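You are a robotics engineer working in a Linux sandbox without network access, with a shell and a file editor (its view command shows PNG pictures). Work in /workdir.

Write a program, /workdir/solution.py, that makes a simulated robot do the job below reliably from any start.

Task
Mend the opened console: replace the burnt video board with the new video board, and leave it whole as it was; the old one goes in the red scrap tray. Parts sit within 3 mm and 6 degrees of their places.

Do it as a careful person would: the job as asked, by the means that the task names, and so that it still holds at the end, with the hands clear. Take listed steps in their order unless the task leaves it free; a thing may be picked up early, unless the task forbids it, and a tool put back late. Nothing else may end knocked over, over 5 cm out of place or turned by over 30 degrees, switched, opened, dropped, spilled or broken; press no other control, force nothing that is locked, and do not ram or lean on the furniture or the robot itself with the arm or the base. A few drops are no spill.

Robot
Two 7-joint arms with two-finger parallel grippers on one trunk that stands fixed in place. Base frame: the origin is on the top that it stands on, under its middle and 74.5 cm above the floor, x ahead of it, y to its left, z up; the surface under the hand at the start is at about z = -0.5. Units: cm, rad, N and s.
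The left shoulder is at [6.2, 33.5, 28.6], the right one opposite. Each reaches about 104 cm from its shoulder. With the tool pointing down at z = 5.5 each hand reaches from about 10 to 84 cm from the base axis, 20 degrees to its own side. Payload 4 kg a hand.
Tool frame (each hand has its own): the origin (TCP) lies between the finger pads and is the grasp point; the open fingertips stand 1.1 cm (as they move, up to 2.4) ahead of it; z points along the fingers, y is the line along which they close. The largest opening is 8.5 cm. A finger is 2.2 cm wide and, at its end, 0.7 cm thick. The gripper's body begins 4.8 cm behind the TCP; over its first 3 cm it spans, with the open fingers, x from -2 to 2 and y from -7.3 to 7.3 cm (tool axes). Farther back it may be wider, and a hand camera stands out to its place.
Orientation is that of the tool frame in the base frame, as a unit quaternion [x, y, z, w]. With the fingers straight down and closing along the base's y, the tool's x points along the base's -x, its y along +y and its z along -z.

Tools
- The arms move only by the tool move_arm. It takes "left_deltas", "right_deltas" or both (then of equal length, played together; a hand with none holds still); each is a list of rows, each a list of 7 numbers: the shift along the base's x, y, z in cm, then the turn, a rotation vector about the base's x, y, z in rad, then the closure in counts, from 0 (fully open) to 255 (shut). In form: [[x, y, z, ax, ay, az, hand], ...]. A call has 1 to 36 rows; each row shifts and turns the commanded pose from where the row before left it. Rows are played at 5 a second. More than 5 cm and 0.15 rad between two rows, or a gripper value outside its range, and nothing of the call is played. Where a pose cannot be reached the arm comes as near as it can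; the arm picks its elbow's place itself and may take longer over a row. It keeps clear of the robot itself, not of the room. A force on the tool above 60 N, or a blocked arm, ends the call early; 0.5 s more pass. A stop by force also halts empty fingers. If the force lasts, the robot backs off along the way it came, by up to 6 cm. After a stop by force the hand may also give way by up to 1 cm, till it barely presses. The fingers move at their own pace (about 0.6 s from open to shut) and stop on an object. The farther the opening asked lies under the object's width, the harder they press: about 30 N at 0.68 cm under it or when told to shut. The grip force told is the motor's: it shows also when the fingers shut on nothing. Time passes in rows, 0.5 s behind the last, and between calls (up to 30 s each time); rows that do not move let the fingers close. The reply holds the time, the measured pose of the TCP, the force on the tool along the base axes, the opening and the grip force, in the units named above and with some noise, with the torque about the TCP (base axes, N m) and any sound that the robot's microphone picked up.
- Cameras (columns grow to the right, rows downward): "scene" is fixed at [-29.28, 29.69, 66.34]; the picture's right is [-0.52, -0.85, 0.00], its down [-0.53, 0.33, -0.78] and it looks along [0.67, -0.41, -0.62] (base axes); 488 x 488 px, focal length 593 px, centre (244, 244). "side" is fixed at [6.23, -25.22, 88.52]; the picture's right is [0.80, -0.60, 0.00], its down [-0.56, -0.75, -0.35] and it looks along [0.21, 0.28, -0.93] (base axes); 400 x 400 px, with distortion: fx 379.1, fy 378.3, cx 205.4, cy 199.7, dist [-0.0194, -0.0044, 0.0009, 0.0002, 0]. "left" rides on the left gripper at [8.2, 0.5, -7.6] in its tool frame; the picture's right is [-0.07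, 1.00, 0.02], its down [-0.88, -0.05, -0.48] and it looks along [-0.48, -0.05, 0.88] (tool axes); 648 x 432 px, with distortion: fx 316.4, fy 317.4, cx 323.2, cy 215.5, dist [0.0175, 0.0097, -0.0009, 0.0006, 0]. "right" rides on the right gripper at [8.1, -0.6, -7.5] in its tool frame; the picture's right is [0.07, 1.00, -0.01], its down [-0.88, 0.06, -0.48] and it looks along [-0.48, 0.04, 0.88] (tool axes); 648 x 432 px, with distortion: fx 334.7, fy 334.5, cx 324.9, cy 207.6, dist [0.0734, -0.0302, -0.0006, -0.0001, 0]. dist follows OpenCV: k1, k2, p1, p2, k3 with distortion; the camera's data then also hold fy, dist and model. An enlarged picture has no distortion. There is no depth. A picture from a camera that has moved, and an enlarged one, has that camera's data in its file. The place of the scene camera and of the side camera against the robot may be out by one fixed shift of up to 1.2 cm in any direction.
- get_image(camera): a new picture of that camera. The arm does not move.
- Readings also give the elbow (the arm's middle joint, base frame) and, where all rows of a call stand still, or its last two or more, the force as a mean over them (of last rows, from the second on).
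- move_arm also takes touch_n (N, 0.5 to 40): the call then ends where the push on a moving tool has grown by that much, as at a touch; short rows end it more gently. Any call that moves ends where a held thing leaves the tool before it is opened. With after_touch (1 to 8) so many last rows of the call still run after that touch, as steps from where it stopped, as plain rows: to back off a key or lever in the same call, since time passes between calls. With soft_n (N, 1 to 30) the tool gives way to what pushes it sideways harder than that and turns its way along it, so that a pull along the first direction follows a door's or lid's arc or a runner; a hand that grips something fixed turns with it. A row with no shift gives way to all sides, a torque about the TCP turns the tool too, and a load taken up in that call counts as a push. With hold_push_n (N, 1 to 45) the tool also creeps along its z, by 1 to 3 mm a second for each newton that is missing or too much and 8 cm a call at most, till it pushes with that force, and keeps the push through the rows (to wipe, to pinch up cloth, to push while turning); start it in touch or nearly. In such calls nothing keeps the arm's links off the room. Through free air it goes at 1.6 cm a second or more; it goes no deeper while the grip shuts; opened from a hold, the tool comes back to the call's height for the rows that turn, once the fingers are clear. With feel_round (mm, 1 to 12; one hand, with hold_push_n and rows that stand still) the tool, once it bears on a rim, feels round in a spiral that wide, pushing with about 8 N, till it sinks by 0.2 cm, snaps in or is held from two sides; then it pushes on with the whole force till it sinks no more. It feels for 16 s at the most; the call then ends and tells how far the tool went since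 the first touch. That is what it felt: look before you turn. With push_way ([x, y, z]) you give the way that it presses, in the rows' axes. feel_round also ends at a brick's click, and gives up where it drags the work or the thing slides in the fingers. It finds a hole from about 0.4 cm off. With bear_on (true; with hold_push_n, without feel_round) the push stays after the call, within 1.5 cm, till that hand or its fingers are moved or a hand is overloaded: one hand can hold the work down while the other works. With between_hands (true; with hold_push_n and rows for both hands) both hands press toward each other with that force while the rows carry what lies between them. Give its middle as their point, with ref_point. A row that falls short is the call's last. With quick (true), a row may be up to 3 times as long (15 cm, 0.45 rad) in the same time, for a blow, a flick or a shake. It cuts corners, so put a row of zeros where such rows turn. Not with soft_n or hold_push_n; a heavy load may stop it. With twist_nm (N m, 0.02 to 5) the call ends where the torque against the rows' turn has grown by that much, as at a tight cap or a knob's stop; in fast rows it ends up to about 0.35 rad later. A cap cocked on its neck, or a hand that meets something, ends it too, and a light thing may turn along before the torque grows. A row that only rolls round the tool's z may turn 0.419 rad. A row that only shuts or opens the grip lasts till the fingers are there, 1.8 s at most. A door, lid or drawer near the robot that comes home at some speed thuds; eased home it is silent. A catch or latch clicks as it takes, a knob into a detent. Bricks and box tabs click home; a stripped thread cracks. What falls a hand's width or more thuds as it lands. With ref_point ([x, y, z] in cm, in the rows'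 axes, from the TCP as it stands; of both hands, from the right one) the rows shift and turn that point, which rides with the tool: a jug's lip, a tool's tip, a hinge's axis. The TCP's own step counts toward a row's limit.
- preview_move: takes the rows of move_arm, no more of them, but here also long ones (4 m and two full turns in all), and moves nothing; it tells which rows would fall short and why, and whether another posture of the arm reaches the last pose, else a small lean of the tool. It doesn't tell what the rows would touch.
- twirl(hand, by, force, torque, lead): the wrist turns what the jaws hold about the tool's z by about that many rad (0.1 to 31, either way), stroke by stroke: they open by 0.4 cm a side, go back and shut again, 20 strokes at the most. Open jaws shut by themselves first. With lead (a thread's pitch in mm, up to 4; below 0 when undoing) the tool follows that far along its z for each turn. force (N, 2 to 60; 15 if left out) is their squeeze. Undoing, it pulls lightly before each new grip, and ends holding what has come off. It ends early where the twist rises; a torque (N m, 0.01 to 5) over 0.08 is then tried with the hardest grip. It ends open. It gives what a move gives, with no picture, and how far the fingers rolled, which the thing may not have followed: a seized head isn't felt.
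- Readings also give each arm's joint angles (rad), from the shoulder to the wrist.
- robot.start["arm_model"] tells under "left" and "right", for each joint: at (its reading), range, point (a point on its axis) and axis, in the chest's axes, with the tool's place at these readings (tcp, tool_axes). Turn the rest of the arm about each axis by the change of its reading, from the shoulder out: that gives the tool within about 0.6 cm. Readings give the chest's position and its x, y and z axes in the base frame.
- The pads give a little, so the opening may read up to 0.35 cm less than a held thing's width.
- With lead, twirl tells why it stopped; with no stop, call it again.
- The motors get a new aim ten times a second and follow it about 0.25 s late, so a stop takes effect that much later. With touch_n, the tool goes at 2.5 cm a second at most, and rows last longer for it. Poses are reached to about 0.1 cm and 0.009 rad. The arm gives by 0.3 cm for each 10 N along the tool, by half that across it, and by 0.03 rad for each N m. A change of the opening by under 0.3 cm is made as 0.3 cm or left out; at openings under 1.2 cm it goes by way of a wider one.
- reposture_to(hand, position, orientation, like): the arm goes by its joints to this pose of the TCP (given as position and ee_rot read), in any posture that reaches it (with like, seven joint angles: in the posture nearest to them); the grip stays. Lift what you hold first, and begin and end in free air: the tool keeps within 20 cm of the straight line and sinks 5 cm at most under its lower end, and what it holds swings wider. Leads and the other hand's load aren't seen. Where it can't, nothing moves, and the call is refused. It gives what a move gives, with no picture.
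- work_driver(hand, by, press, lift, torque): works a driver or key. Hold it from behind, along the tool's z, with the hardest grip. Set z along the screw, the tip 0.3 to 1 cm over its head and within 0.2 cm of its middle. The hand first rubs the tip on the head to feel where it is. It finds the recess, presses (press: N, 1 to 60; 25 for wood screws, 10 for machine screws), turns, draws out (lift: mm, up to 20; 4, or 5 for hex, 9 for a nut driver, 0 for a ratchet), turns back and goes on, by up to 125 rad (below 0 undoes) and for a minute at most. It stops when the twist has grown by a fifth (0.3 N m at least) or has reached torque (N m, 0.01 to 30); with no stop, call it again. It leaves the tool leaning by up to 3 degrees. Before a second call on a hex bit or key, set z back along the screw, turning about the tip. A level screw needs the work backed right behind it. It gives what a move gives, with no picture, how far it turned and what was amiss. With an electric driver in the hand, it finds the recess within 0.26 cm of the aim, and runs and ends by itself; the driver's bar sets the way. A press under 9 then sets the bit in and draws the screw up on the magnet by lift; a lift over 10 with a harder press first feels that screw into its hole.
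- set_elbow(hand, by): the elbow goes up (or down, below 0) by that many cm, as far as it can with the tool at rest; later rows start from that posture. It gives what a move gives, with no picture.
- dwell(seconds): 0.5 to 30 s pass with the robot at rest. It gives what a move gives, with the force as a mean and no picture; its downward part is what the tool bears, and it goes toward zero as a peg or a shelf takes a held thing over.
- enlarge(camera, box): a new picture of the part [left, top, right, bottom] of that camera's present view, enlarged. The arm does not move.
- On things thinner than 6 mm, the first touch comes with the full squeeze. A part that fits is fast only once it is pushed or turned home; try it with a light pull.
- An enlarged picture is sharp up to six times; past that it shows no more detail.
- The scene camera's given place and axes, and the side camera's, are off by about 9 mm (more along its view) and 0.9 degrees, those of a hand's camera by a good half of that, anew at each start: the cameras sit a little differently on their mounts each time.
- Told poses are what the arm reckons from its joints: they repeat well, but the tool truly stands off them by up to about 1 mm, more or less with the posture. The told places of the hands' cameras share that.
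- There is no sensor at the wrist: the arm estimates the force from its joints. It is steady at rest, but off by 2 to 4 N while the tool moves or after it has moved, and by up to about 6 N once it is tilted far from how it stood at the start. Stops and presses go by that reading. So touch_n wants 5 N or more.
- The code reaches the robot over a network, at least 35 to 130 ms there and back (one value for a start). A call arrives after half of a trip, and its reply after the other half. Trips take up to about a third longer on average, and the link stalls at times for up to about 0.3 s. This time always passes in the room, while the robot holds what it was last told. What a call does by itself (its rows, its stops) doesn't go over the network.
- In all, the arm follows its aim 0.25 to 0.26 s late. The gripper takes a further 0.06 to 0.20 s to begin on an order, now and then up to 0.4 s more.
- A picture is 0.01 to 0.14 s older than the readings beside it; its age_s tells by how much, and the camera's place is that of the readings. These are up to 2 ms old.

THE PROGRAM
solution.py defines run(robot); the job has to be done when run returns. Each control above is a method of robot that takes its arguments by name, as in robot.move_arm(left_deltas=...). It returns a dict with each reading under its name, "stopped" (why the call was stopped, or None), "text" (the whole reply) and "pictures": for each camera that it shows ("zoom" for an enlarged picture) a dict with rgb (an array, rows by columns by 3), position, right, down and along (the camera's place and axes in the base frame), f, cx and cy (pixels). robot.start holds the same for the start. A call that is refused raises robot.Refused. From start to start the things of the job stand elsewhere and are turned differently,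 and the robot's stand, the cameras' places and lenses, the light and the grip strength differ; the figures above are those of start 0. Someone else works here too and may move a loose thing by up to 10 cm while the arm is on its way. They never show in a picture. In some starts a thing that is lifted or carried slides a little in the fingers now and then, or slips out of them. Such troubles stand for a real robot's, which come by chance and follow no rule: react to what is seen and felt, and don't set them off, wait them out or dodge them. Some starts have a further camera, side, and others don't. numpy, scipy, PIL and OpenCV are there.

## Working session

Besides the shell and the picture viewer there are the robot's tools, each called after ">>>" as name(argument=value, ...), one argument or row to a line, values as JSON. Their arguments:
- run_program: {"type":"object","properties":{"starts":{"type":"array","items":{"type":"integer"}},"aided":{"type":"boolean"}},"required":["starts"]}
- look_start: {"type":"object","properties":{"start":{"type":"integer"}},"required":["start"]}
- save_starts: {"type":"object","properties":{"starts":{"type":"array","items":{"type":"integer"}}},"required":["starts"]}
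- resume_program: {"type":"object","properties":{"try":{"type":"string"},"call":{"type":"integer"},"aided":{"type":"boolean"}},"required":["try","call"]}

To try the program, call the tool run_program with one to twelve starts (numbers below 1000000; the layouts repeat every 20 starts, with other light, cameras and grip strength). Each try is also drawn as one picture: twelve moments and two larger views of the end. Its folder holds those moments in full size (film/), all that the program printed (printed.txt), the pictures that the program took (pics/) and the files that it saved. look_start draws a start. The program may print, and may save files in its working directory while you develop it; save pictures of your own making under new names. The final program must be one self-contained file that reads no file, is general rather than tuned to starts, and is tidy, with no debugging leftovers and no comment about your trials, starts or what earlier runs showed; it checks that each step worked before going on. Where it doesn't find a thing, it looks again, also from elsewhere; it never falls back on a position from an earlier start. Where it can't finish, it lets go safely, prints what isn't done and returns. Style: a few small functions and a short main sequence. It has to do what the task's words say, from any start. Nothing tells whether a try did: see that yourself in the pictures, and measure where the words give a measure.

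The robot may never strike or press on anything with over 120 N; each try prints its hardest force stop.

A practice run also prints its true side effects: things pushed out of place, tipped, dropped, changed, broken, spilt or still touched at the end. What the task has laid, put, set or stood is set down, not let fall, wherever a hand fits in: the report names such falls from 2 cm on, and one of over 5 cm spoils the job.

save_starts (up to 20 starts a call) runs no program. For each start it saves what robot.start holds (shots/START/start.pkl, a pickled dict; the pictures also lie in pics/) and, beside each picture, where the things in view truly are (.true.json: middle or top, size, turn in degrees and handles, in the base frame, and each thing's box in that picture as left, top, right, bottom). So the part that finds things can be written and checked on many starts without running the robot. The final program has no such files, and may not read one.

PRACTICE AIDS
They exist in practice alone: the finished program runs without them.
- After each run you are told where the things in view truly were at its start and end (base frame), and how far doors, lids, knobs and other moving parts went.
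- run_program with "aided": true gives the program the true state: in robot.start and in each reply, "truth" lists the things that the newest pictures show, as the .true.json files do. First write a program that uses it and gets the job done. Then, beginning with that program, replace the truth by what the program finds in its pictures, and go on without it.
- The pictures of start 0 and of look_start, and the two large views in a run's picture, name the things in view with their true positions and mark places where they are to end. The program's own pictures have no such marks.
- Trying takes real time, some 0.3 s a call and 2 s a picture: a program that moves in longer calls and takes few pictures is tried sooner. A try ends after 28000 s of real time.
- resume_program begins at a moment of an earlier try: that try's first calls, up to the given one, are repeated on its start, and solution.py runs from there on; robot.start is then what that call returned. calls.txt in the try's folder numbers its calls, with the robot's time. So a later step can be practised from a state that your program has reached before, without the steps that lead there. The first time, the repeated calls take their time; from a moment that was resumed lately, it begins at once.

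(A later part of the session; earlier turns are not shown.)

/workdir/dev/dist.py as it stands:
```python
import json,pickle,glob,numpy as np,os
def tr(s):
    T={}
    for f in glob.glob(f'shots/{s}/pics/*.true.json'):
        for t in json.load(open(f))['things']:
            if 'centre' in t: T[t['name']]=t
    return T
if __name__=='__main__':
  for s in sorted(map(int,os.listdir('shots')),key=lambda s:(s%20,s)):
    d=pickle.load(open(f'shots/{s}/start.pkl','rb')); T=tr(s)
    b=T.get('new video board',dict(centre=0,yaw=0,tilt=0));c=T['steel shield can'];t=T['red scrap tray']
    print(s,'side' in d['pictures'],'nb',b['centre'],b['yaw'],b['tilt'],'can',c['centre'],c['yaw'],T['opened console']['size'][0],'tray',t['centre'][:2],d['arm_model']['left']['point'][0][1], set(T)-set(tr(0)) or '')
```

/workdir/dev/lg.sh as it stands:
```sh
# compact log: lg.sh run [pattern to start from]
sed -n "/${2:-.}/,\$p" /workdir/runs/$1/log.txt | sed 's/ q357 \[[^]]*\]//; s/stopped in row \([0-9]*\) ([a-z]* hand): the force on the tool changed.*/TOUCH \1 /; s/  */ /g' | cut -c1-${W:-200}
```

```bash
cd /workdir; cat src/e_job.py; cat dev/debug.py
```

```text
# ---------------------------------------------------------------- the bench

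class Bench:
    """The two hands and what is known of the things."""

    def __init__(self, robot):
        self.robot = robot
        pictures = robot.start["pictures"]
        self.fixed_cameras = [name for name in ("scene", "side") if name in pictures]
        self.mat = Mat([Picture(pictures[name]) for name in self.fixed_cameras])
        self.hands = left, right = Hand(robot, "left", self.mat), Hand(robot, "right", self.mat)
        left.other, right.other = right, left
        for hand in self.hands:
            self.mat.extend(hand.picture(pictures[hand.side]))
        self.console = Thing("console", CONSOLE)
        self.tray = Thing("scrap tray", TRAY)
        self.socket = Part("socket", SOCKET, 0)
        self.burnt = Board("burnt board", BURNT_BOARD, SOCKET_TOP)
        self.new = Board("new board", NEW_BOARD, SOCKET_TOP)
        self.can = Can("shield can", CAN, 0)
        self.seated = [self.socket, self.burnt, self.can]

    def fixed_pictures(self):
        """Pictures of the fixed cameras, with the arms blacked out."""
        for camera in self.fixed_cameras:
            picture = Picture(self.robot.get_image(camera=camera)["pictures"][camera])
            for *middle, radius in np.concatenate([hand.balls([hand.pose]) for hand in self.hands]):
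                cv2.circle(picture.rgb, picture.project(middle).astype(int).tolist(),
                           int(radius * picture.pixels_per_cm(middle)), (0, 0, 0), cv2.FILLED)
            yield picture

    def learn_mat(self, picture):
        self.mat.extend(picture)
        if not len(self.mat.outline):
            raise Trouble("the job mat is not in view")
        for hand in self.hands:
            hand.bound_room()
        return picture

    def in_console(self, points):
        return self.console.shape.covers(self.console.pose, points).any(-1)

    def ground(self, thing, point):
        """Where a thing would stand under a point: on the mat or, a part, on the main board."""
        inside = isinstance(thing, Part) and self.in_console(point)
        return np.r_[point[:2], self.console.pose[2, 3] if inside else self.mat.height]

    def may_lie(self, thing, points):
        """Which points are on the mat and not taken by another part."""
        free = self.mat.holds(points)
        for part in (self.can, self.burnt, self.new):
            if isinstance(thing, Part) and part is not thing and part.pose is not None:
                free &= norm(points - part.middle, axis=-1) > part.shape.radius
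        return free

    def handy(self, point):
        """The hand that is at work, or else the one that reaches a point more easily."""
        return min(self.hands, key=lambda hand: (not hand.load, norm(point - hand.shoulder)))

    @property
    def puller(self):
        """The hand on the tray's side of the console pulls; the other has room to hold it down."""
        return min(self.hands, key=lambda hand: place(inv(self.console.pose), hand.shoulder)[0])

    def settle_console(self, part):
        """Take the console's pose from a part that sits in it."""
        position = part.pose[:3, 3] - part.seat(np.eye(4))[:3, 3]
        self.console.pose = level(position, heading(part.pose))
        for other in self.seated:
            other.pose = other.seat(self.console.pose)


# ---------------------------------------------------------------- looking for things

def look_at(bench, hand, point, distance):
    """Point the hand's camera at a point. A hand with a load stays low."""
    if hand.load:
        carry(bench, hand, hand.best_view(point, 17))
    else:
        hand.travel(hand.best_view(point, distance))
        hand.open()


def leads(bench, thing):
    """Points where a thing may be: where it was last, where its colours show, then everywhere."""
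    origin = bench.mat.middle if thing.pose is None else thing.middle
    tried = []

    def untried(points):
        return np.all([norm((points - old)[..., :2], axis=-1) > SEARCH for old in tried], axis=0)

    def allowed(points):
        free = bench.may_lie(thing, points) & untried(points)
        return free if thing is bench.console else free & ~bench.in_console(points)

    def sightings(pictures):
        for picture in map(bench.learn_mat, pictures):
            score, pose = match_colours(thing.shape, picture, bench.mat.middle, 42, HEADINGS[::2], allowed)[0]
            if score > 0.3:
                tried.append(place(pose, thing.shape.middle))
                yield tried[-1]

    if thing.pose is not None:
        yield origin
    yield from sightings(bench.fixed_pictures())
    while True:
        yield from sightings(hand.look() for hand in bench.hands)
        unseen = [spot for spot in bench.mat.spots(1.6 * SEARCH) if untried(spot)]
        if not unseen:
            return
        tried.append(min(unseen, key=lambda spot: norm(spot - origin)))
        yield tried[-1]


def find(bench, thing):
    """Follow the leads until a close look shows the thing, and return the hand that saw it."""
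    last_seen = thing.pose
    for point in leads(bench, thing):
        ground, hand = bench.ground(thing, point), bench.handy(point)
        try:
            look_at(bench, hand, ground, 16 + 1.2 * thing.shape.radius)
            thing.spot(hand, ground, lambda points: bench.may_lie(thing, points))
            return hand
        except NotFound:
            thing.pose = last_seen
    raise Trouble(f"the {thing.name} is nowhere to be seen")


def calibrate(bench, hand):
    """Look at the can from several sides to learn its size and how the camera really sits."""
    top = place(bench.console.pose, CAN_VENTS.mean(0))
    tours = [[hand.viewpoint(top, distance, yaw + way * swing, pitch) for distance, swing, pitch
              in ((27, 0, 0.1), (16, 0, 0.4), (13, 0.5, -0.1), (15, 1.5, 0))]
             for yaw in circle(16) for way in (-1, 1)]
    guess, views = bench.console.pose, []
    for pose in choose(tours, lambda tour: hand.room(tour) - hand.effort(tour[0])):
        hand.travel(frame(guess[:3, 3] - bench.console.pose[:3, 3]) @ pose, bench.mat.height + 8)
        picture = hand.zoom(bench.can, place(guess, CAN_VENTS.mean(0)), 3 if views else 5)
        views.append((picture, *vents_like(picture, guess)))
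        seen = fit_vents(picture, guess, 1.0)
        sight = seen[:3, 3] - picture.eye
        guess = level(seen[:3, 3] + sight * (guess[2, 3] - seen[2, 3]) / sight[2], heading(seen))
    hand.camera_error, bench.can.pose, scale = fit_camera(views, guess)
    bench.settle_console(bench.can)
    return scale


def survey(bench):
    hand = find(bench, bench.console)
    bench.learn_mat(hand.look())
    scale = np.mean([calibrate(bench, hand), calibrate(bench, hand.other)])
    for thing in (bench.console, bench.new, *bench.seated):
        thing.shape = thing.shape.scaled(scale)
    bench.mat.height = bench.console.pose[2, 3] - CASE_DEPTH * scale


def find_seat(bench):
    """Find the console anew, and in it the uppermost part."""
    known, part = bench.console.pose, bench.seated[-1]
    hand = find(bench, bench.console)
    part.pose = part.seat(known if close(known, bench.console.pose, 1.5, 0.12) else bench.console.pose)
    look_at(bench, hand, part.pose[:3, 3], 17)
    with suppress(NotFound):
        part.measure(hand)
    bench.settle_console(part)


def free_place(bench, hand):
    """A pose on the bare mat, near the seat, with room for a part and the fingers."""
    front = bench.console.pose @ shift(0, -7, bench.mat.height - bench.console.pose[2, 3])
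    look_at(bench, hand, front[:3, 3], 26)
    grid = square_grid(front, 100, 0.25)
    colours, shown = bench.learn_mat(hand.look()).colours_at(grid)
    bare = cv2.medianBlur(((colours["mat"] > 0.3) & shown).astype(np.uint8), 3)
    free = cv2.erode(bare, np.ones((25, 39)), borderValue=0) > 0
    places = [level(spot, heading(front)) for spot in grid[::3, ::3][free[::3, ::3]]]
    return choose(places, lambda pose: (max(hand.room([pose @ grip]) for grip in grips(bench.can))
                                        - 0.1 * norm(pose[:3, 3] - front[:3, 3])))


# ---------------------------------------------------------------- handling parts

def bracing_poses(bench, hand):
    """The way of shut fingers to bare main board beside the seat, leaning away from the other hand."""
    console = bench.console
    other = hand.other.balls([hand.other.pose, shift(z=2) @ hand.other.pose])
    spot = console.pose @ frame(console.shape.scale * np.array([3.7, 3.3, 0]))

    def poses(way, lean, roll):
        start, tool = spot @ turn(z=way) @ shift(z=1.4), turn(z=roll) @ DOWN @ shift(z=-fingertip(0))
        return [start @ shift(15, 0, 7) @ tool, start @ turn(y=lean) @ shift(z=3) @ tool,
                start @ turn(y=lean) @ tool]

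    def room(way_in):
        balls = hand.balls(way_in)
        below = (console.shape.distance(console.pose, balls[:, :3] - 1.4 * UP) - balls[:, 3]).min()
        return min(hand.room(way_in), gap(balls, other) + 1, below + 1)

    return choose([poses(*option) for option in product(np.arange(0.3, 1.9, 0.3), (0.5, 0.6, 0.7), circle(16))],
                  room)


@contextmanager
def holding_console_down(bench, hand):
    upright, leaning, low = bracing_poses(bench, hand)
    hand.open(0)
    hand.travel(upright, crowded=True)
    try:
        hand.glide(leaning)
        hand.move(low, step=1.0)
        if not hand.lift(-1.8, step=0.15, touch_n=TOUCH):
            raise Trouble("the fingers did not meet the console")
        hand.move(hand.pose, rest=8, hold_push_n=38, push_way=[0, 0, -1], bear_on=True)
        yield
    finally:
        hand.lift(3.5, step=0.5, rest=0)
        hand.move(leaning, step=1.0, rest=0)
        hand.glide(upright)


def take_hold(hand, part, grip):
    hand.travel(part.pose @ shift(z=3.5) @ grip)
    hand.open(part.length * part.shape.scale + part.leeway)
    part.measure(hand)
    hand.move(part.pose @ shift(z=1.6) @ grip, step=1.0)
    hand.move(part.pose @ grip, step=0.3, touch_n=TOUCH)
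    if not close(hand.pose, part.pose @ grip, 0.4, 0.1):
        raise Trouble(f"the fingers met something beside the {part.name}")
    hand.grasp(part, grip)


def pull_out(bench, hand):
    """Pull the held part off its seat while the other hand holds the console down."""
    part = hand.load
    bench.settle_console(part)
    free = shift(z=1.8) @ hand.pose
    with holding_console_down(bench, hand.other):
        hand.clicked = False
        try:
            hand.strain(1)
            hand.clicked |= not hand.move(raised(hand.pose, free[2, 3]), step=0.2, touch_n=2 * TOUCH)
        finally:
            if hand.clicked:
                bench.seated.remove(part)
    if part in bench.seated:
        raise Trouble(f"the {part.name} does not come off")


def pick_up(bench, part, goal=None):
    """Take a part with the hand and grip that suit it both here and at its goal."""
    if part not in bench.seated:
        find(bench, part)
    poses = [part.pose, part.pose @ shift(z=3.5)] + ([] if goal is None else [goal])
    hands = [bench.puller] if part in (*bench.seated, bench.burnt) else bench.hands
    options = [(hand, grip, 2.5 * rank) for hand in hands for rank, grip in enumerate(grips(part))]
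    hand, grip, _ = choose(options, lambda option: (
        option[0].room([pose @ option[1] for pose in poses]) - option[2]
        - 0.01 * norm(option[0].pose[:3, 3] - part.middle)))
    take_hold(hand, part, grip)
    if part in bench.seated:
        pull_out(bench, hand)
    else:
        hand.lift(1.6, step=0.4)
    hand.look_at_load()
    return hand


def carry(bench, hand, target):
    """Take the load over a pose of the tool, just high enough to clear what is on the way."""
    console = bench.console
    hang = place(inv(hand.grip), hand.load.shape.corners)[:, 2].max()

    def height(way):
        tops = console.shape.high[console.shape.covers(console.pose, way, 3).any(0), 2]
        return console.pose[2, 3] + tops.max(initial=1.7) + 0.8 + hang

    way = np.linspace(hand.pose[:3, 3], target[:3, 3], 30)
    hand.travel(raised(target, height(way[-1:])), height(way))


def set_down(bench, hand):
    """Lower the load until it stands, and let go."""
    part = hand.load

    def clearance():
        return place(part.pose, part.shape.corners)[:, 2].min() - bench.mat.height

    if not hand.lift(-clearance() - 1, step=0.2, touch_n=TOUCH):
        raise Trouble(f"the {part.name} met nothing to stand on")
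    if clearance() > 1.1:
        hand.look_at_load()
    if clearance() > 1.1:
        raise Trouble(f"something is in the way under the {part.name}")
    hand.release()


def line_up(bench, hand):
    """Bring the load right over its seat, by looks at both."""
    part, below = hand.load, bench.seated[-1]
    carry(bench, hand, part.seat(bench.console.pose) @ hand.grip @ shift(x=-2.3))
    below.measure(hand)
    bench.settle_console(below)
    above = shift(z=1.0) @ part.seat(bench.console.pose)
    hand.look_at_load()
    hand.move(raised(above, part.pose[2, 3]) @ hand.grip, step=1.0)
    for _ in range(4):
        hand.move(above @ hand.grip, step=0.5)
        hand.look_at_load()
        if close(part.pose, above, 0.1, 0.03):
            break


def enter_seat(bench, hand):
    """Lower the load between the guides of its seat. If it lands on them, feel for the way in."""
    part = hand.load

    def entered():
        hand.look_at_load()
        return close(part.pose, part.seat(bench.console.pose), 0.5, 0.1)

    for _ in range(2):
        line_up(bench, hand)
        hand.move(shift(z=-0.5) @ part.seat(bench.console.pose) @ hand.grip, step=0.1, touch_n=TOUCH)
        if entered():
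            return
        hand.move(hand.pose, rest=2, hold_push_n=10, feel_round=4)
        if entered():
            return
        hand.lift(1.0, step=0.2)
    raise Trouble(f"the {part.name} does not enter its seat")


def press_on_top(hand, part):
    """Press a part home with the tips of the shut fingers."""
    above = place(part.pose, part.top) + (fingertip(0) + 0.6) * UP
    hand.open(0)
    hand.move(level(above, heading(hand.pose)) @ DOWN, step=1.0)
    hand.lift(-1.4, step=0.15, touch_n=TOUCH)
    hand.strain(-1)
    hand.lift(2.5, step=1.0)
    hand.open()


# ---------------------------------------------------------------- the steps

def take_off_can(bench):
    goal = free_place(bench, bench.puller)
    hand = pick_up(bench, bench.can, goal)
    carry(bench, hand, goal @ hand.grip)
    set_down(bench, hand)


def is_scrapped(bench):
    find(bench, bench.tray)
    if bench.burnt in bench.seated:
        return False
    find(bench, bench.burnt)
    return bench.tray.shape.covers(bench.tray.pose, bench.burnt.middle, -1.5).all()


def carry_over_tray(bench, hand):
    for _ in range(3):
        aim = bench.tray.middle
        poses = [hand.over(aim + 2 * UP, roll) for roll in circle(24)]
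        carry(bench, hand, choose(poses, lambda pose: hand.room([pose]) - hand.effort(pose)))
        try:
            bench.tray.spot(hand, bench.ground(bench.tray, aim))
        except NotFound:
            find(bench, bench.tray)
        if norm(bench.tray.middle - aim) < 1.2:
            return
    raise Trouble("the scrap tray is not under the hand")


def scrap_burnt_board(bench):
    if is_scrapped(bench):
        return
    hand = pick_up(bench, bench.burnt)
    carry_over_tray(bench, hand)
    set_down(bench, hand)
    if not is_scrapped(bench):
        raise Trouble("the burnt board is not in the tray")


def fit(bench, part):
    hand = pick_up(bench, part, part.seat(bench.console.pose))
    hand.clicked = False
    enter_seat(bench, hand)
    bench.seated.append(part)
    hand.strain(-1)
    hand.release()
    if not hand.clicked:
        part.measure(hand)
        press_on_top(hand, part)
    part.measure(hand)
    if not (hand.clicked and close(part.pose, part.seat(bench.console.pose), 0.3, 0.08)):
        raise Trouble(f"the {part.name} has not clicked into its seat")


def empty_hands(bench):
    """Put down or let go whatever is held, and lift the hands clear."""
    for hand in bench.hands:
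        if hand.load in bench.seated:
            hand.release()
        elif hand.load:
            with suppress(NotFound):
                carry(bench, hand, free_place(bench, hand) @ hand.grip)
            set_down(bench, hand)
        hand.move(raised(hand.pose, bench.mat.height + 16))


def attempt(bench, step):
    """Run a step; after trouble, start it afresh a few times."""
    for number in range(4):
        try:
            if number:
                empty_hands(bench)
                if step is not survey:
                    find_seat(bench)
            step(bench)
            return True
        except Trouble as trouble:
            print(f"Trouble: {trouble}.")
    return False


def run(robot):
    bench = Bench(robot)
    steps = [("find the console", survey),
             ("take the shield can off", take_off_can),
             ("put the burnt board in the scrap tray", scrap_burnt_board),
             ("fit the new board", lambda bench: fit(bench, bench.new)),
             ("put the shield can back", lambda bench: fit(bench, bench.can))]
    while steps and attempt(bench, steps[0][1]):
        steps.pop(0)
    with suppress(Trouble):
        empty_hands(bench)
    print("Not done: " + "; ".join(name for name, _ in steps) if steps else "The console is mended.")


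# ======== development log
import pickle as _pk, time as _tm, sys as _sys
np.set_printoptions(suppress=True, linewidth=170, precision=2)
_S = dict(n=0, t=0, truth={}, pic=None, k=0, depth=0)
_LOG = open('log.txt', 'w')
def _log(*a): print('%3d %5.1f' % (_S['n'], _S['t']), ' ' * _S['depth'], *a, file=_LOG, flush=True)
def _ps(p): return 'None' if p is None else '[%.2f %.2f %.2f] y%.1f t%.1f' % (*p[:3, 3], np.degrees(heading(p)), np.degrees(tilt(p)))
class _Robot:
    def __init__(s, r): s._r = r; s.start = r.start; s.Refused = r.Refused
    def __getattr__(s, name):
        def f(**kw):
            _S['n'] += 1
            try: d = getattr(s._r, name)(**kw)
            except s.Refused as e: _log(name, 'REFUSED', e, kw); raise
            _S['t'] = d.get('time_s', _S['t'])
            for t in d.get('truth') or []:
                if 'centre' in t: _S['truth'][t['name']] = t
            if name in ('move_arm', 'reposture_to'):
                side = kw.get('hand') or ('left' if 'left_deltas' in kw else 'right')
                extra = [l for l in d['text'].split('\n') if l and not l.startswith(('left_', 'right_', 'chest', 'time_s', 'left joints', 'right joints', 'stopped'))]
                q = np.array(d[side + '_joint angles'])
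                _log(name[:4], side[0], np.sum(kw[side + '_deltas'], 0)[:3] if name == 'move_arm' else 'dq %.2f' % abs(q - kw['like']).max(), '->', d[side + '_position'], 'F', d[side + '_force'], 'w', d[side + '_width'], 'q357', q[[2, 4, 6]], (d['stopped'] or '')[:150], *extra)
            return d
        return f
_NAMES = {'shield can': 'steel shield can', 'new board': 'new video board', 'burnt board': 'burnt video board', 'scrap tray': 'red scrap tray', 'console': 'opened console'}
def _wrap_look(cls, m):
    g = cls.__dict__[m]
    def f(self, hand, *a, **k):
        before = self.pose; err = None; _S['shares'] = []; n0 = len(_S.setdefault('pics', []))
        try: return g(self, hand, *a, **k)
        except Trouble as e: err = e; raise
        finally:
            t = _S['truth'].get(_NAMES.get(self.name))
            _log(m.upper(), self.name, _ps(before), '=>', err or _ps(self.pose), np.array(_S['shares']), *(['TRUE d', self.middle - t['centre'], 'y', t['yaw'], 't', t.get('tilt')] if t and self.pose is not None else []))
            if _S['pics'][n0:]:
                p = _S['pics'][n0]
                _pk.dump(dict(name=self.name, scale=self.shape.scale, before=before, after=self.pose, args=[x for x in a if isinstance(x, np.ndarray)], err=str(err), truth=t, pose=p.pose, focal=p.focal, centre=p.centre,
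                              jpg=cv2.imencode('.jpg', p.rgb[..., ::-1], [cv2.IMWRITE_JPEG_QUALITY, 97, cv2.IMWRITE_JPEG_SAMPLING_FACTOR, cv2.IMWRITE_JPEG_SAMPLING_FACTOR_444])[1], screens=[(s.boxes, s.scale, q) for s, q in p.screens], held=hand.load is self, hand=hand.pose), open('%03d_%s_%s.pkl' % (p.n, m, self.name.split()[0]), 'wb'))
    setattr(cls, m, f)
for _c in (Thing, Part, Board, Can):
    for _m in ('spot', 'measure'):
        if _m in _c.__dict__ and (_c, _m) != (Part, 'spot'): _wrap_look(_c, _m)
def _pic(self, *a, _g=Hand.picture, **k):
    p = _g(self, *a, **k); p.n = _S['n']; _S.setdefault('pics', []).append(p); return p
Hand.picture = _pic
def fit_edges(*a, _g=fit_edges, **k):
    r = _g(*a, **k); _S.setdefault('shares', []).append(r[0]); return r
def match_colours(*a, _g=match_colours, **k):
    r = _g(*a, **k); _log('match', a[0].colours[0], 'reach', a[3], '%.2f' % r[0][0], _ps(r[0][1])); return r
def fit_camera(*a, _g=fit_camera):
    r = _g(*a); _log('CAMERA', r[0][:3, 3], _ps(r[1]), '%.4f' % r[2], _S['truth'].get('steel shield can')); return r
def _trace(name):
    g = globals()[name]
    def f(*a, **k):
        _log('>', name, *[x.name if isinstance(x, Thing) else x.side for x in a if isinstance(x, (Thing, Hand))]); _S['depth'] += 1
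        try: return g(*a, **k)
        except Trouble as e: _log('TROUBLE in', name, e); raise
        finally: _S['depth'] -= 1
    globals()[name] = f
for _n in 'find calibrate find_seat free_place bracing_poses take_hold pull_out pick_up carry set_down line_up press_on_top enter_seat take_off_can scrap_burnt_board fit empty_hands turn_upright'.split():
    if _n in globals(): _trace(_n)
def choose(options, room, _g=choose):
    t = _tm.process_time()
    try: r = _g(options, room)
    except Trouble: _log('choose FAILED', _sys._getframe(1).f_code.co_name, len(options), max([room(o) for o in options], default=None)); raise
    _log('choose', _sys._getframe(1).f_code.co_name, len(options), 'room %.1f' % room(r), '%.1fs' % (_tm.process_time() - t)); return r
def run(robot, _g=run):
    t = _tm.time(); _g(_Robot(robot)); print('calls', _S['n'], 'real %.0f s' % (_tm.time() - t), 'cpu %.0f' % _tm.process_time())
```

```bash
cd /workdir; for s in 9 7 14 12 18 2; do echo == $s; cat runs/018_start$s/printed.txt | head -20; done; W=170 sh dev/lg.sh 018_start9 | grep -v " repo \|choose" | awk '!/move/ || /TOUCH|heard|stopped/' | head -120
```

```text
== 9
The console is mended.
calls 541 real 901 s cpu 60
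== 7
Trouble: the burnt board is not between the fingers.
The console is mended.
calls 294 real 560 s cpu 9
== 14
Trouble: the new board is not where it was expected.
The console is mended.
calls 341 real 602 s cpu 11
== 12
The console is mended.
calls 291 real 573 s cpu 8
== 18
The console is mended.
calls 279 real 566 s cpu 9
== 2
Trouble: the new board is not where it was expected.
The console is mended.
calls 289 real 536 s cpu 9
 0 0.0 > find console
 1 0.0 match green reach 42 0.69 [25.49 -8.84 1.70] y-80.0 t0.0
 7 11.4 match green reach 5.0 0.79 [26.60 -8.89 1.70] y-70.0 t0.0
 7 11.4 SPOT console None => [26.60 -8.89 1.70] y-70.0 t0.0 [] TRUE d [ 0.23 0.32 -0.25] y -74.0 t 0
 8 11.4 > calibrate right
 28 40.4 CAMERA [ 0.05 -0.17 -0.05] [25.91 -9.04 1.83] y-74.0 t0.0 1.0351 {'name': 'steel shield can', 'centre': [25.9, -9.1, 3.0], 'size': [5.6, 4.3, 2.2], 'yaw': -74.0,
 28 40.4 > calibrate left
 56 76.7 CAMERA [ 0.61 -0.41 -0.27] [25.80 -9.08 1.95] y-73.8 t0.0 1.0295 {'name': 'steel shield can', 'centre': [25.9, -9.1, 3.0], 'size': [5.6, 4.3, 2.2], 'yaw': -74.0,
 56 76.7 > take_off_can
 56 76.7 > free_place left
 61 81.5 > pick_up shield can
 61 81.5 > take_hold left shield can
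 67 91.7 MEASURE shield can [25.80 -9.08 1.95] y-73.8 t0.0 => [25.83 -9.09 1.88] y-73.7 t0.1 [] TRUE d [-0.07 0.01 -0.03] y -74.0 t 0
 70 97.0 > pull_out left
 70 97.0 > bracing_poses right
 80 111.9 move r [ 0. 0. -1.8] -> [31.39, -12.83, 4.36] F [1.3, 1.4, 3.9] w 0.0 TOUCH 9 
 84 119.6 move l [ 0.03 -0.07 0.3 ] -> [25.84, -9.13, 5.65] F [1.2, -2.2, -0.5] w 5.56 heard: pop
 91 129.8 MEASURE shield can [25.83 -9.15 3.53] y-73.7 t0.2 => [25.85 -9.13 3.59] y-73.7 t0.1 [] TRUE d [-0.05 0.07 -0.03] y -74.0 t 0
 91 129.8 > carry left
 94 133.1 > set_down left
 95 138.4 move l [ 0. 0. -5.17] -> [18.86, -10.89, 3.05] F [0.1, -0.2, -0.5] w 5.56 TOUCH 24 
 97 141.8 > scrap_burnt_board
 97 141.8 > find scrap tray
 98 141.8 match red reach 42 0.28 [23.71 19.19 0.19] y-40.0 t0.0
 99 141.8 match red reach 42 0.00 [0.59 -21.77 0.19] y-100.0 t0.0
100 141.8 match red reach 42 0.00 [-7.00 -16.15 0.19] y-20.0 t0.0
101 141.8 match red reach 42 0.00 [1.25 -29.03 0.19] y-140.0 t0.0
113 157.9 match red reach 5.0 -0.80 [34.29 0.04 0.19] y-180.0 t0.0
113 157.9 SPOT scrap tray None => the scrap tray is not where it was expected []
114 157.9 match red reach 42 1.01 [26.69 19.52 0.19] y-140.0 t0.0
118 164.7 match red reach 5.0 1.38 [25.37 19.85 0.19] y-140.0 t0.0
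118 164.7 SPOT scrap tray None => [25.37 19.85 0.19] y-140.0 t0.0 [] TRUE d [-0.13 0.05 -0.01] y -141.0 t 0
118 164.7 > pick_up burnt board
118 164.7 > take_hold left burnt board
130 180.9 MEASURE burnt board [25.83 -9.09 2.19] y-73.7 t0.0 => [25.80 -9.08 2.30] y-73.7 t0.0 [0.81] TRUE d [-0.1 0.02 0.09] y -74.0 t 0
133 186.0 > pull_out left
133 186.0 > bracing_poses right
142 200.8 move r [ 0. 0. -1.8] -> [31.46, -12.35, 4.45] F [0.0, 1.5, 2.0] w 0.0 TOUCH 11 
146 207.8 move l [ 0.03 -0.06 0.3 ] -> [26.5, -8.98, 6.09] F [0.4, -2.0, -2.3] w 3.28 heard: pop
153 216.8 match charred reach 1.5 0.84 [25.87 -9.09 4.04] y-73.7 t0.5
153 216.8 MEASURE burnt board [25.86 -9.20 4.04] y-73.8 t0.5 => [25.91 -9.19 4.05] y-73.7 t0.5 [0.67 0.66 0.69 0.69 0.6 0.71 0.43 0.61 0.54 0.41 0.33 0.46 0.39] TRUE d [-
153 216.8 > carry left
159 223.5 match red reach 5.0 0.81 [25.37 19.85 0.19] y-140.0 t0.0
159 223.5 SPOT scrap tray [25.37 19.85 0.19] y-140.0 t0.0 => [25.37 19.85 0.19] y-140.0 t0.0 [] TRUE d [-0.13 0.05 -0.01] y -141.0 t 0
159 223.5 > set_down left
160 228.2 move l [ 0. 0. -4.92] -> [25.45, 19.85, 3.84] F [-2.0, -0.5, -0.5] w 3.28 TOUCH 19 
162 231.3 > find scrap tray
167 239.9 match red reach 5.0 1.08 [25.37 19.85 0.19] y-140.0 t0.0
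167 239.9 SPOT scrap tray [25.37 19.85 0.19] y-140.0 t0.0 => [25.37 19.85 0.19] y-140.0 t0.0 [] TRUE d [-0.13 0.05 -0.01] y -141.0 t 0
167 239.9 > find burnt board
171 244.0 match charred reach 5.0 0.78 [25.09 20.03 0.19] y-50.0 t0.0
171 244.0 SPOT burnt board [24.61 19.70 1.01] y-49.5 t8.7 => [25.09 20.03 0.19] y-50.0 t0.0 [] TRUE d [ 0.29 0.53 -0.41] y -50.0 t 0
172 244.0 MEASURE burnt board [25.09 20.03 0.19] y-50.0 t0.0 => [24.74 19.51 0.65] y-49.6 t0.0 [0.56 0.84] TRUE d [-0.06 0.01 0.04] y -50.0 t 0
173 244.0 SPOT burnt board [24.61 19.70 1.01] y-49.5 t8.7 => [24.74 19.51 0.65] y-49.6 t0.0 [0.56 0.84] TRUE d [-0.06 0.01 0.04] y -50.0 t 0
173 244.0 > fit new board
173 244.0 > pick_up new board
173 244.0 > find new board
174 244.0 match glossy blue reach 42 0.92 [36.14 27.36 0.19] y-100.0 t0.0
180 252.1 match glossy blue reach 5.0 -0.09 [41.21 32.42 0.19] y-50.0 t0.0
180 252.1 SPOT new board None => the new board is not where it was expected []
180 252.1 SPOT new board None => the new board is not where it was expected []
181 252.1 match glossy blue reach 42 0.23 [22.63 -13.43 0.19] y160.0 t0.0
182 252.1 match glossy blue reach 42 0.05 [29.00 32.55 0.19] y-180.0 t0.0
183 252.1 match glossy blue reach 42 0.84 [28.74 16.83 0.19] y-180.0 t0.0
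189 260.3 match glossy blue reach 5.0 0.05 [33.81 11.77 0.19] y90.0 t0.0
189 260.3 SPOT new board None => the new board is not where it was expected []
189 260.3 SPOT new board None => the new board is not where it was expected []
195 267.1 match glossy blue reach 5.0 0.82 [31.21 -5.12 1.99] y130.0 t0.0
195 267.1 SPOT new board None => [31.21 -5.12 1.99] y130.0 t0.0 [] TRUE d [-9.99 18.58 1.78] y 121.0 t 0
196 267.1 match glossy blue reach 1.5 0.87 [31.73 -4.98 2.99] y130.0 t22.2
196 267.1 match glossy blue reach 1.5 0.82 [31.58 -5.12 3.40] y-40.3 t36.9
196 267.1 MEASURE new board [31.21 -5.12 1.99] y130.0 t0.0 => the new board is not where it was expected [0.14 0.14 0.16 0.16 0.14 0.17 0.16 0.12 0.13 0.16 0.17 0.16 0.19
196 267.1 SPOT new board None => the new board is not where it was expected [0.14 0.14 0.16 0.16 0.14 0.17 0.16 0.12 0.13 0.16 0.17 0.16 0.19 0.14 0.17 0.16 0.19 0.13 0.1
197 267.1 match glossy blue reach 42 0.14 [44.33 16.57 0.19] y100.0 t0.0
198 267.1 match glossy blue reach 42 0.52 [33.42 13.07 0.19] y60.0 t0.0
208 281.1 match glossy blue reach 5.0 0.25 [28.35 8.00 0.19] y-100.0 t0.0
208 281.1 SPOT new board None => [28.35 8.00 0.19] y-100.0 t0.0 [] TRUE d [-12.85 31.7 -0.01] y 121.0 t 0
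209 281.1 match glossy blue reach 1.5 0.48 [27.60 7.23 1.20] y-100.0 t22.2
209 281.1 match glossy blue reach 1.5 0.54 [26.93 6.74 1.20] y70.3 t22.2
209 281.1 MEASURE new board [28.35 8.00 0.19] y-100.0 t0.0 => the new board is not where it was expected [0.09 0.09 0.11 0.1 0.12 0.09 0.09 0.08 0.1 0.1 0.13 0.09 0.09 0.
209 281.1 SPOT new board None => the new board is not where it was expected [0.09 0.09 0.11 0.1 0.12 0.09 0.09 0.08 0.1 0.1 0.13 0.09 0.09 0.1 0.11 0.1 0.12 0.09 0.1 0.11
214 287.2 match glossy blue reach 5.0 0.80 [30.56 -10.26 1.99] y90.0 t0.0
214 287.2 SPOT new board None => [30.56 -10.26 1.99] y90.0 t0.0 [] TRUE d [-10.64 13.44 1.78] y 121.0 t 0
215 287.2 match glossy blue reach 1.5 0.82 [30.86 -10.20 2.99] y99.7 t22.2
215 287.2 match glossy blue reach 1.5 0.79 [28.77 -8.50 3.40] y-99.7 t36.9
215 287.2 MEASURE new board [30.56 -10.26 1.99] y90.0 t0.0 => the new board is not where it was expected [0.16 0.2 0.18 0.18 0.2 0.15 0.13 0.17 0.17 0.22 0.2 0.14 0.17 0.
215 287.2 SPOT new board None => the new board is not where it was expected [0.16 0.2 0.18 0.18 0.2 0.15 0.13 0.17 0.17 0.22 0.2 0.14 0.17 0.26 0.25 0.25 0.21 0.23 0.22 0
216 287.2 match glossy blue reach 42 0.12 [44.85 15.79 0.19] y100.0 t0.0
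217 287.2 match glossy blue reach 42 0.70 [41.08 -23.57 0.19] y120.0 t0.0
222 294.9 match glossy blue reach 5.0 0.61 [40.95 -23.83 0.19] y120.0 t0.0
222 294.9 SPOT new board None => [40.95 -23.83 0.19] y120.0 t0.0 [] TRUE d [-0.25 -0.13 -0.01] y 121.0 t 0
223 294.9 match glossy blue reach 1.5 0.66 [41.39 -23.59 0.65] y120.0 t17.2
223 294.9 match glossy blue reach 1.5 0.43 [41.29 -23.76 1.07] y-60.0 t34.4
223 294.9 MEASURE new board [40.95 -23.83 0.19] y120.0 t0.0 => the new board is not where it was expected [0.46 0.46 0.46 0.44 0.4 0.34 0.18 0.39 0.4 0.38 0.31 0.39 0.38 
223 294.9 SPOT new board None => the new board is not where it was expected [0.46 0.46 0.46 0.44 0.4 0.34 0.18 0.39 0.4 0.38 0.31 0.39 0.38 0.4 0.4 0.26 0.23 0.43 0.43 0.
235 310.5 match glossy blue reach 5.0 0.68 [24.38 -0.70 0.19] y-160.0 t0.0
235 310.5 SPOT new board None => [24.38 -0.70 0.19] y-160.0 t0.0 [] TRUE d [-16.82 23. -0.01] y 121.0 t 0
236 310.5 match glossy blue reach 1.5 0.80 [26.02 0.19 1.20] y-160.0 t22.2
236 310.5 match glossy blue reach 1.5 0.72 [25.87 0.10 1.60] y29.7 t36.9
236 310.5 MEASURE new board [24.38 -0.70 0.19] y-160.0 t0.0 => the new board is not where it was expected [0.23 0.23 0.24 0.32 0.18 0.2 0.08 0.29 0.24 0.17 0.23 0.07 0.16
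236 310.5 SPOT new board None => the new board is not where it was expected [0.23 0.23 0.24 0.32 0.18 0.2 0.08 0.29 0.24 0.17 0.23 0.07 0.16 0.15 0.09 0.14 0.18 0.14 0.2 
237 310.5 match glossy blue reach 42 0.09 [20.56 30.73 0.19] y-160.0 t0.0
238 310.5 match glossy blue reach 42 0.24 [37.83 -14.08 0.19] y-180.0 t0.0
243 317.8 match glossy blue reach 5.0 0.85 [36.74 -2.65 1.99] y90.0 t0.0
243 317.8 SPOT new board None => [36.74 -2.65 1.99] y90.0 t0.0 [] TRUE d [-4.46 21.05 1.78] y 121.0 t 0
244 317.8 match glossy blue reach 1.5 0.89 [37.43 -2.20 2.99] y99.7 t22.2
244 317.8 match glossy blue reach 1.5 0.84 [37.13 -2.38 3.40] y-90.0 t36.9
244 317.8 MEASURE new board [36.74 -2.65 1.99] y90.0 t0.0 => the new board is not where it was expected [0.08 0.08 0.08 0.14 0.18 0.13 0.11 0.14 0.17 0.15 0.12 0.08 0.15 
244 317.8 SPOT new board None => the new board is not where it was expected [0.08 0.08 0.08 0.14 0.18 0.13 0.11 0.14 0.17 0.15 0.12 0.08 0.15 0.21 0.26 0.17 0.28 0.12 0.1
245 317.8 match glossy blue reach 42 0.09 [20.56 30.73 0.19] y-160.0 t0.0
246 317.8 match glossy blue reach 42 0.55 [49.78 -22.27 0.19] y100.0 t0.0
251 331.1 match glossy blue reach 5.0 0.36 [49.78 -26.42 0.19] y100.0 t0.0
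251 331.1 SPOT new board None => [49.78 -26.42 0.19] y100.0 t0.0 [] TRUE d [ 8.58 -2.72 -0.01] y 121.0 t 0
252 331.1 match glossy blue reach 1.5 0.68 [48.75 -27.79 1.07] y100.0 t34.4
252 331.1 match glossy blue reach 1.5 0.64 [48.23 -27.87 1.60] y-89.7 t36.9
252 331.1 MEASURE new board [49.78 -26.42 0.19] y100.0 t0.0 => the new board is not where it was expected [0.16 0.16 0.2 0.26 0.3 0.21 0.2 0.26 0.26 0.18 0.19 0.25 0.23 0
252 331.1 SPOT new board None => the new board is not where it was expected [0.16 0.16 0.2 0.26 0.3 0.21 0.2 0.26 0.26 0.18 0.19 0.25 0.23 0.16 0.17 0.14 0.16 0.19 0.17 0
259 340.2 match glossy blue reach 5.0 0.72 [29.26 -2.19 1.99] y0.0 t0.0
259 340.2 SPOT new board None => [29.26 -2.19 1.99] y0.0 t0.0 [] TRUE d [-11.94 21.51 1.78] y 121.0 t 0
260 340.2 match glossy blue reach 1.5 0.76 [29.57 -2.68 3.40] y-9.7 t36.9
```

```bash
cd /workdir; ls runs/018_start9/*.pkl | wc -l; ls runs/018_start9/*new*.pkl | head -80 | xargs -n1 basename | tr '\n' ' '; cat dev/v.py; cat dev/common.py; python dev/v.py 3 runs/018_start9/180_spot_new.pkl runs/018_start9/195_spot_new.pkl runs/018_start9/222_spot_new.pkl runs/018_start9/223_measure_new.pkl runs/018_start9/243_spot_new.pkl runs/018_start9/235_spot_new.pkl
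```

```text
68
180_spot_new.pkl 189_spot_new.pkl 195_spot_new.pkl 196_measure_new.pkl 208_spot_new.pkl 209_measure_new.pkl 214_spot_new.pkl 215_measure_new.pkl 222_spot_new.pkl 223_measure_new.pkl 235_spot_new.pkl 236_measure_new.pkl 243_spot_new.pkl 244_measure_new.pkl 251_spot_new.pkl 252_measure_new.pkl 259_spot_new.pkl 260_measure_new.pkl 267_spot_new.pkl 268_measure_new.pkl 280_spot_new.pkl 287_spot_new.pkl 299_spot_new.pkl 300_measure_new.pkl 306_spot_new.pkl 307_measure_new.pkl 315_spot_new.pkl 329_spot_new.pkl 336_spot_new.pkl 345_spot_new.pkl 353_spot_new.pkl 367_spot_new.pkl 376_spot_new.pkl 377_measure_new.pkl 384_spot_new.pkl 392_spot_new.pkl 399_spot_new.pkl 406_spot_new.pkl 414_spot_new.pkl 415_measure_new.pkl 430_measure_new.pkl 435_measure_new.pkl 442_measure_new.pkl 445_measure_new.pkl 447_measure_new.pkl 458_measure_new.pkl 472_measure_new.pkl 508_measure_new.pkl exec(open('/workdir/dev/common.py').read())
ims=[]
for f in sys.argv[2:]:
    d=rec(f); q=d['after'] if d['after'] is not None else shift(z=-999)
    ims.append(label(draw(d['pic'],d['shape'],q),f[5:-4]+' '+d['err'][:20]))
c=int(sys.argv[1]); sheet(ims,c,size=(648,432) if c<3 else (1296//c,864//c))
import sys,glob,pickle,time,os,json
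sys.path.insert(0,'/workdir/dev')
exec(''.join(open(f).read() for f in sorted(glob.glob('/workdir/src/[a-z]_*.py'))))
np.set_printoptions(suppress=True,linewidth=170,precision=3)
from dist import tr
def TT(s):
    T=tr(s%20); T.update(tr(s)); return T
def draw(pic,shape,pose,col=(255,0,255),im=None):
    im=pic.rgb[...,::-1].copy() if im is None else im
    p,_=shape.edges(place(inv(pose),pic.eye)); w=place(pose,p); ok=pic.shows(w)&(shape.first_hit(pose,pic.eye,w)[1]>.985)
    for u in pic.project(w[ok]): cv2.circle(im,tuple(np.round(u*16).astype(int)),16,col,-1,cv2.LINE_AA,4)
    return im
def sheet(ims,cols,out='/tmp/a.png',size=(648,432)):
    ims=[cv2.resize(i,size,interpolation=cv2.INTER_AREA) for i in ims]; ims+=[0*ims[0]]*(-len(ims)%cols)
    cv2.imwrite(out,np.vstack([np.hstack(ims[i:i+cols]) for i in range(0,len(ims),cols)]))
def ps(p): return '[%.2f %.2f %.2f] yaw %.1f tilt %.1f'%(*p[:3,3],np.degrees(heading(p)),np.degrees(np.arccos(min(1,p[2,2]))))
SH={'new board':NEW_BOARD,'burnt board':BURNT_BOARD,'socket':SOCKET,'shield can':CAN,'scrap tray':TRAY,'console':CONSOLE}
def rec(f):
    d=pickle.load(open(f,'rb')); p=Picture.__new__(Picture); p.rgb=np.ascontiguousarray(cv2.imdecode(d['jpg'],1)[...,::-1]); p.pose,p.focal,p.centre=d['pose'],d['focal'],d['centre']
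    p.screens=[(Shape(b,(),s),q) for b,s,q in d['screens']]; d['pic']=p; d['shape']=SH[d['name']].scaled(d['scale']); d['file']=f
    return d
def label(im,t): cv2.putText(im,t,(3,16),0,.55,(0,255,255),1,cv2.LINE_AA); return im
class FakeRobot:
    Refused=KeyError
    def __init__(s,n): s.start=pickle.load(open(f'/workdir/shots/{n}/start.pkl','rb'))
def bench_of(n):
    b=Bench(FakeRobot(n)); T=TT(n); t=T['steel shield can']; sc=t['size'][0]/5.4
    for h in b.hands: h.bound_room()
    for th in (b.console,b.new,*b.seated): th.shape=th.shape.scaled(sc)
    b.can.pose=level((*t['centre'][:2],t['foot_top_z'][0]),np.radians(t['yaw'])); b.settle_console(b.can)
    b.mat.height=b.console.pose[2,3]-1.7*sc
    return b,T
class FakeHand:
    def __init__(s,pic,load=None): s.pic,s.load=pic,load
    def zoom(s,*a): return s.pic
```

View /tmp/a.png

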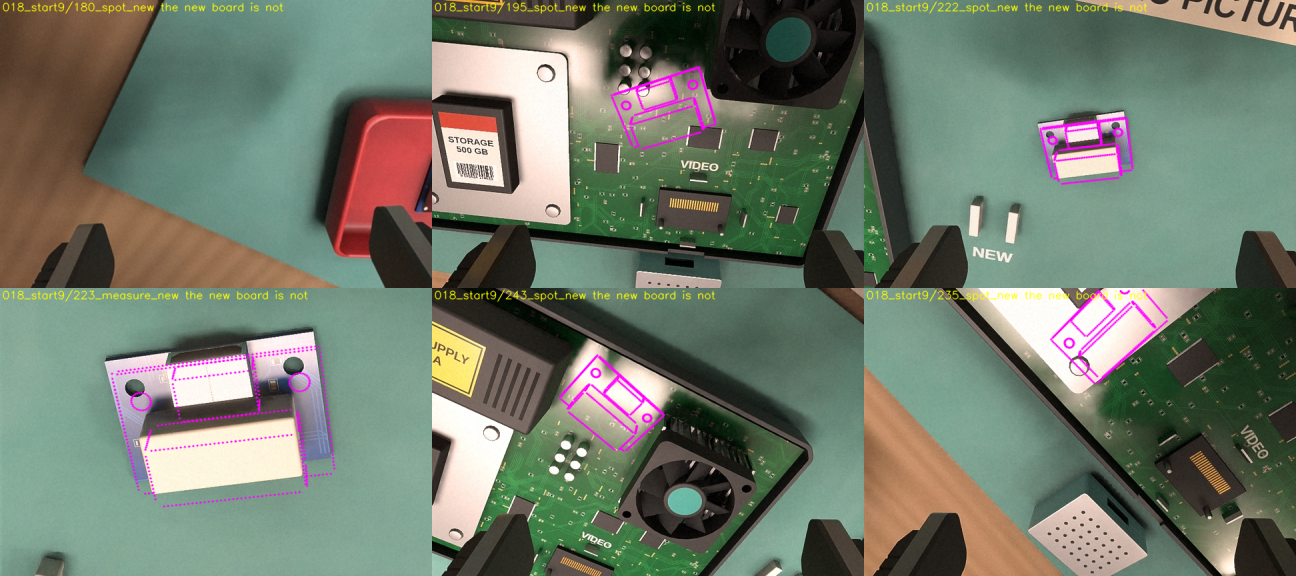

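```bash
cd /workdir; W=330 sh dev/lg.sh 018_start9 "^406" | grep -v " repo \|choose" | awk '!/move/ || /TOUCH|heard|stopped/' | head -60; ls runs/018_start9/pics | head -80 | tr '\n' ' '; cat dev/bench_fit.py
```

```text
406 525.1 match glossy blue reach 5.0 0.00 [15.93 -33.67 0.19] y-80.0 t0.0
406 525.1 SPOT new board None => the new board is not where it was expected []
406 525.1 SPOT new board None => the new board is not where it was expected []
407 525.1 match glossy blue reach 42 0.11 [12.50 28.79 0.19] y-180.0 t0.0
408 525.1 match glossy blue reach 42 0.07 [16.40 -8.50 0.19] y-80.0 t0.0
414 533.4 match glossy blue reach 5.0 0.52 [41.16 -24.18 0.19] y120.0 t0.0
414 533.4 SPOT new board None => [41.16 -24.18 0.19] y120.0 t0.0 [] TRUE d [-0.04 -0.48 -0.01] y 121.0 t 0
415 533.4 match glossy blue reach 1.5 0.81 [41.46 -23.82 0.65] y120.0 t17.2
415 533.4 MEASURE new board [41.16 -24.18 0.19] y120.0 t0.0 => [41.26 -23.67 0.18] y121.0 t0.4 [0.2 0.23 0.23 0.98] TRUE d [ 0.06 0.03 -0.03] y 121.0 t 0
416 533.4 SPOT new board None => [41.26 -23.67 0.18] y121.0 t0.4 [0.2 0.23 0.23 0.98] TRUE d [ 0.06 0.03 -0.03] y 121.0 t 0
416 533.4 > take_hold left new board
430 552.5 MEASURE new board [41.26 -23.67 0.18] y121.0 t0.4 => [41.07 -23.67 0.21] y121.1 t0.4 [0.99] TRUE d [-0.13 0.03 0.01] y 121.0 t 0
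435 559.5 MEASURE new board [41.03 -23.66 1.81] y121.2 t0.3 => [41.06 -23.64 1.78] y121.2 t0.4 [0.84] TRUE d [-0.04 -0.04 0.07] y 121.0 t 0
435 559.5 > enter_seat left
435 559.5 > line_up left
435 559.5 > carry left
441 573.8 MEASURE socket [25.80 -9.08 1.99] y-73.7 t0.0 => [25.84 -9.08 1.82] y-73.7 t0.0 [0.98]
442 573.8 MEASURE new board [27.98 -8.47 4.51] y-73.6 t0.1 => [27.95 -8.46 4.54] y-73.6 t0.1 [0.76] TRUE d [-0.15 0.04 0.04] y -74.0 t 0
445 577.0 MEASURE new board [25.85 -9.00 3.07] y-73.6 t0.4 => [25.84 -9.02 3.06] y-73.6 t0.4 [0.82] TRUE d [-0.06 -0.02 0.06] y -74.0 t 1
446 579.8 move l [-0.01 -0.05 -1.43] -> [26.53, -8.86, 5.3] F [-0.3, -0.1, 0.5] w 3.28 TOUCH 10 
447 579.8 MEASURE new board [25.84 -9.06 2.43] y-73.6 t0.1 => [25.81 -9.06 2.44] y-73.5 t0.1 [0.78] TRUE d [-0.09 0.04 0.03] y -74.0 t 0
458 596.1 MEASURE new board [25.83 -9.10 2.13] y-73.5 t0.1 => [25.81 -9.13 2.44] y-73.6 t0.1 [0.82] TRUE d [-0.09 -0.03 0.03] y -74.0 t 0
458 596.1 > press_on_top left new board
461 601.5 move l [ 0. 0. -1.4] -> [26.33, -9.05, 6.16] F [-0.5, -1.3, 2.6] w 0.0 TOUCH 8 
468 612.4 move l [-0.02 0.1 -0.3 ] -> [26.4, -9.05, 6.01] F [-1.8, 1.3, 34.1] w 0.0 heard: snap
472 618.0 MEASURE new board [25.81 -9.13 2.44] y-73.6 t0.1 => [25.79 -9.09 2.32] y-73.9 t0.1 [0.85] TRUE d [-0.11 0.01 0.11] y -74.0 t 0
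472 618.0 > fit shield can
472 618.0 > pick_up shield can
472 618.0 > find shield can
485 634.9 SPOT shield can [18.86 -10.88 0.15] y-73.7 t0.1 => [18.94 -10.84 0.12] y-73.9 t0.1 [] TRUE d [0.04 0.06 0. ] y -74.0 t 0
485 634.9 > take_hold left shield can
499 654.4 MEASURE shield can [18.94 -10.84 0.12] y-73.9 t0.1 => [18.85 -10.89 0.13] y-73.6 t0.1 [] TRUE d [-0.04 0.01 0.02] y -74.0 t 0
504 661.3 MEASURE shield can [18.92 -10.92 1.70] y-73.6 t0.3 => [18.87 -10.91 1.77] y-73.6 t0.1 [] TRUE d [-0.03 0.09 0.05] y -74.0 t 0
504 661.3 > enter_seat left
504 661.3 > line_up left
504 661.3 > carry left
508 665.0 MEASURE new board [25.79 -9.09 2.32] y-73.9 t0.1 => [25.82 -9.07 2.29] y-73.9 t0.1 [0.89] TRUE d [-0.08 0.03 0.08] y -74.0 t 0
509 665.0 MEASURE shield can [27.97 -8.48 4.36] y-73.6 t0.1 => [27.98 -8.48 4.36] y-73.6 t0.0 [] TRUE d [-0.02 0.02 0.05] y -74.0 t 0
512 668.1 MEASURE shield can [25.83 -9.12 2.99] y-74.1 t0.2 => [25.85 -9.13 2.99] y-74.1 t0.1 [] TRUE d [-0.05 -0.03 -0.02] y -74.0 t 0
513 671.6 move l [-0.03 0.06 -1.51] -> [25.86, -9.14, 4.96] F [0.1, -1.3, 0.7] w 5.56 TOUCH 14 
514 671.6 MEASURE shield can [25.82 -9.13 2.04] y-73.6 t0.2 => [25.82 -9.11 2.03] y-73.6 t0.1 [] TRUE d [-0.07 -0.01 0.01] y -74.0 t 0
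525 687.9 MEASURE shield can [25.87 -9.14 1.72] y-73.5 t0.2 => [25.88 -9.13 2.01] y-73.4 t0.1 [] TRUE d [-0.02 0.07 -0. ] y -74.0 t 0
525 687.9 > press_on_top left shield can
528 693.4 move l [ 0. 0. -1.4] -> [25.95, -9.16, 6.56] F [-0.3, 0.1, 0.3] w 0.0 TOUCH 9 
535 704.3 move l [-0.01 0.08 -0.3 ] -> [25.95, -9.17, 6.39] F [-2.5, 4.2, 35.8] w 0.0 heard: snap
539 710.1 MEASURE shield can [25.88 -9.13 2.01] y-73.4 t0.1 => [25.88 -9.09 1.91] y-73.6 t0.0 [] TRUE d [-0.02 0.01 -0. ] y -74.0 t 0
539 710.1 > empty_hands
000_left.json 000_left.png 000_right.json 000_right.png 000_scene.json 000_scene.png 000_side.json 000_side.png 001_scene.json 001_scene.png 009_zoom.json 009_zoom.png 010_right.json 010_right.png 015_zoom.json 015_zoom.png 022_zoom.json 022_zoom.png 030_zoom.json 030_zoom.png 035_zoom.json 035_zoom.png 050_zoom.json 050_zoom.png 057_zoom.json 057_zoom.png 064_zoom.json 064_zoom.png 069_zoom.json 069_zoom.png 075_left.json 075_left.png 082_zoom.json 082_zoom.png 112_zoom.json 112_zoom.png 120_scene.json 120_scene.png 121_side.json 121_side.png 122_left.json 122_left.png 123_right.json 123_right.png 136_zoom.json 136_zoom.png 137_left.json 137_left.png 142_zoom.json 142_zoom.png 156_zoom.json 156_zoom.png 182_zoom.json 182_zoom.png 188_zoom.json 188_zoom.png 197_zoom.json 197_zoom.png 202_zoom.json 202_zoom.png 203_zoom.json 203_zoom.png 204_zoom.json 204_zoom.png 205_scene.json 205_scene.png 211_zoom.json 211_zoom.png 212_side.json 212_side.png 213_left.json 213_left.png 214_right.json 214_right.png 221_zoom.json 221_zoom.png 227_zoom.json 227_zoom.png 228_zoom.json 228_zoom.png exec(open('/workdir/dev/common.py').read())
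rng=np.random.default_rng(0)
for k in ('burnt','new','socket'):
  res={True:[],False:[]}
  for f in sorted(glob.glob(f'runs/0[12]*_start*/*measure_{k}.pkl'))[::int(sys.argv[1])]:
    d=rec(f)
    if d['err']!='None' or '014_start18' in f or ('014_start2/' in f and d['held']): continue
    for _ in range(2):
        P=Part(d['name'],d['shape'],0); T=d['after']
        P.pose=T@frame((0,*rng.uniform(-.5,.5,2)),(rng.uniform(-.25,.25),0,0)) if d['held'] else T@frame(rng.uniform(-.7,.7,3),rng.uniform(-1,1,3)*((.2,.2,.12) if k!='socket' else (0,0,.1)))
        try: P.measure(FakeHand(d['pic'],P if d['held'] else None)); w,r=difference(T,P.pose); o='ok' if norm(w)<.15 and norm(r)<.05 else 'near' if norm(w)<.3 and norm(r)<.12 else 'WRONG'
        except Trouble: o='none'
        res[d['held']].append(o)
        if o=='WRONG': print(f,d['held'],w,r)
  for h in res: print(k,'held' if h else 'lying',{o:res[h].count(o) for o in set(res[h])},flush=True)
```

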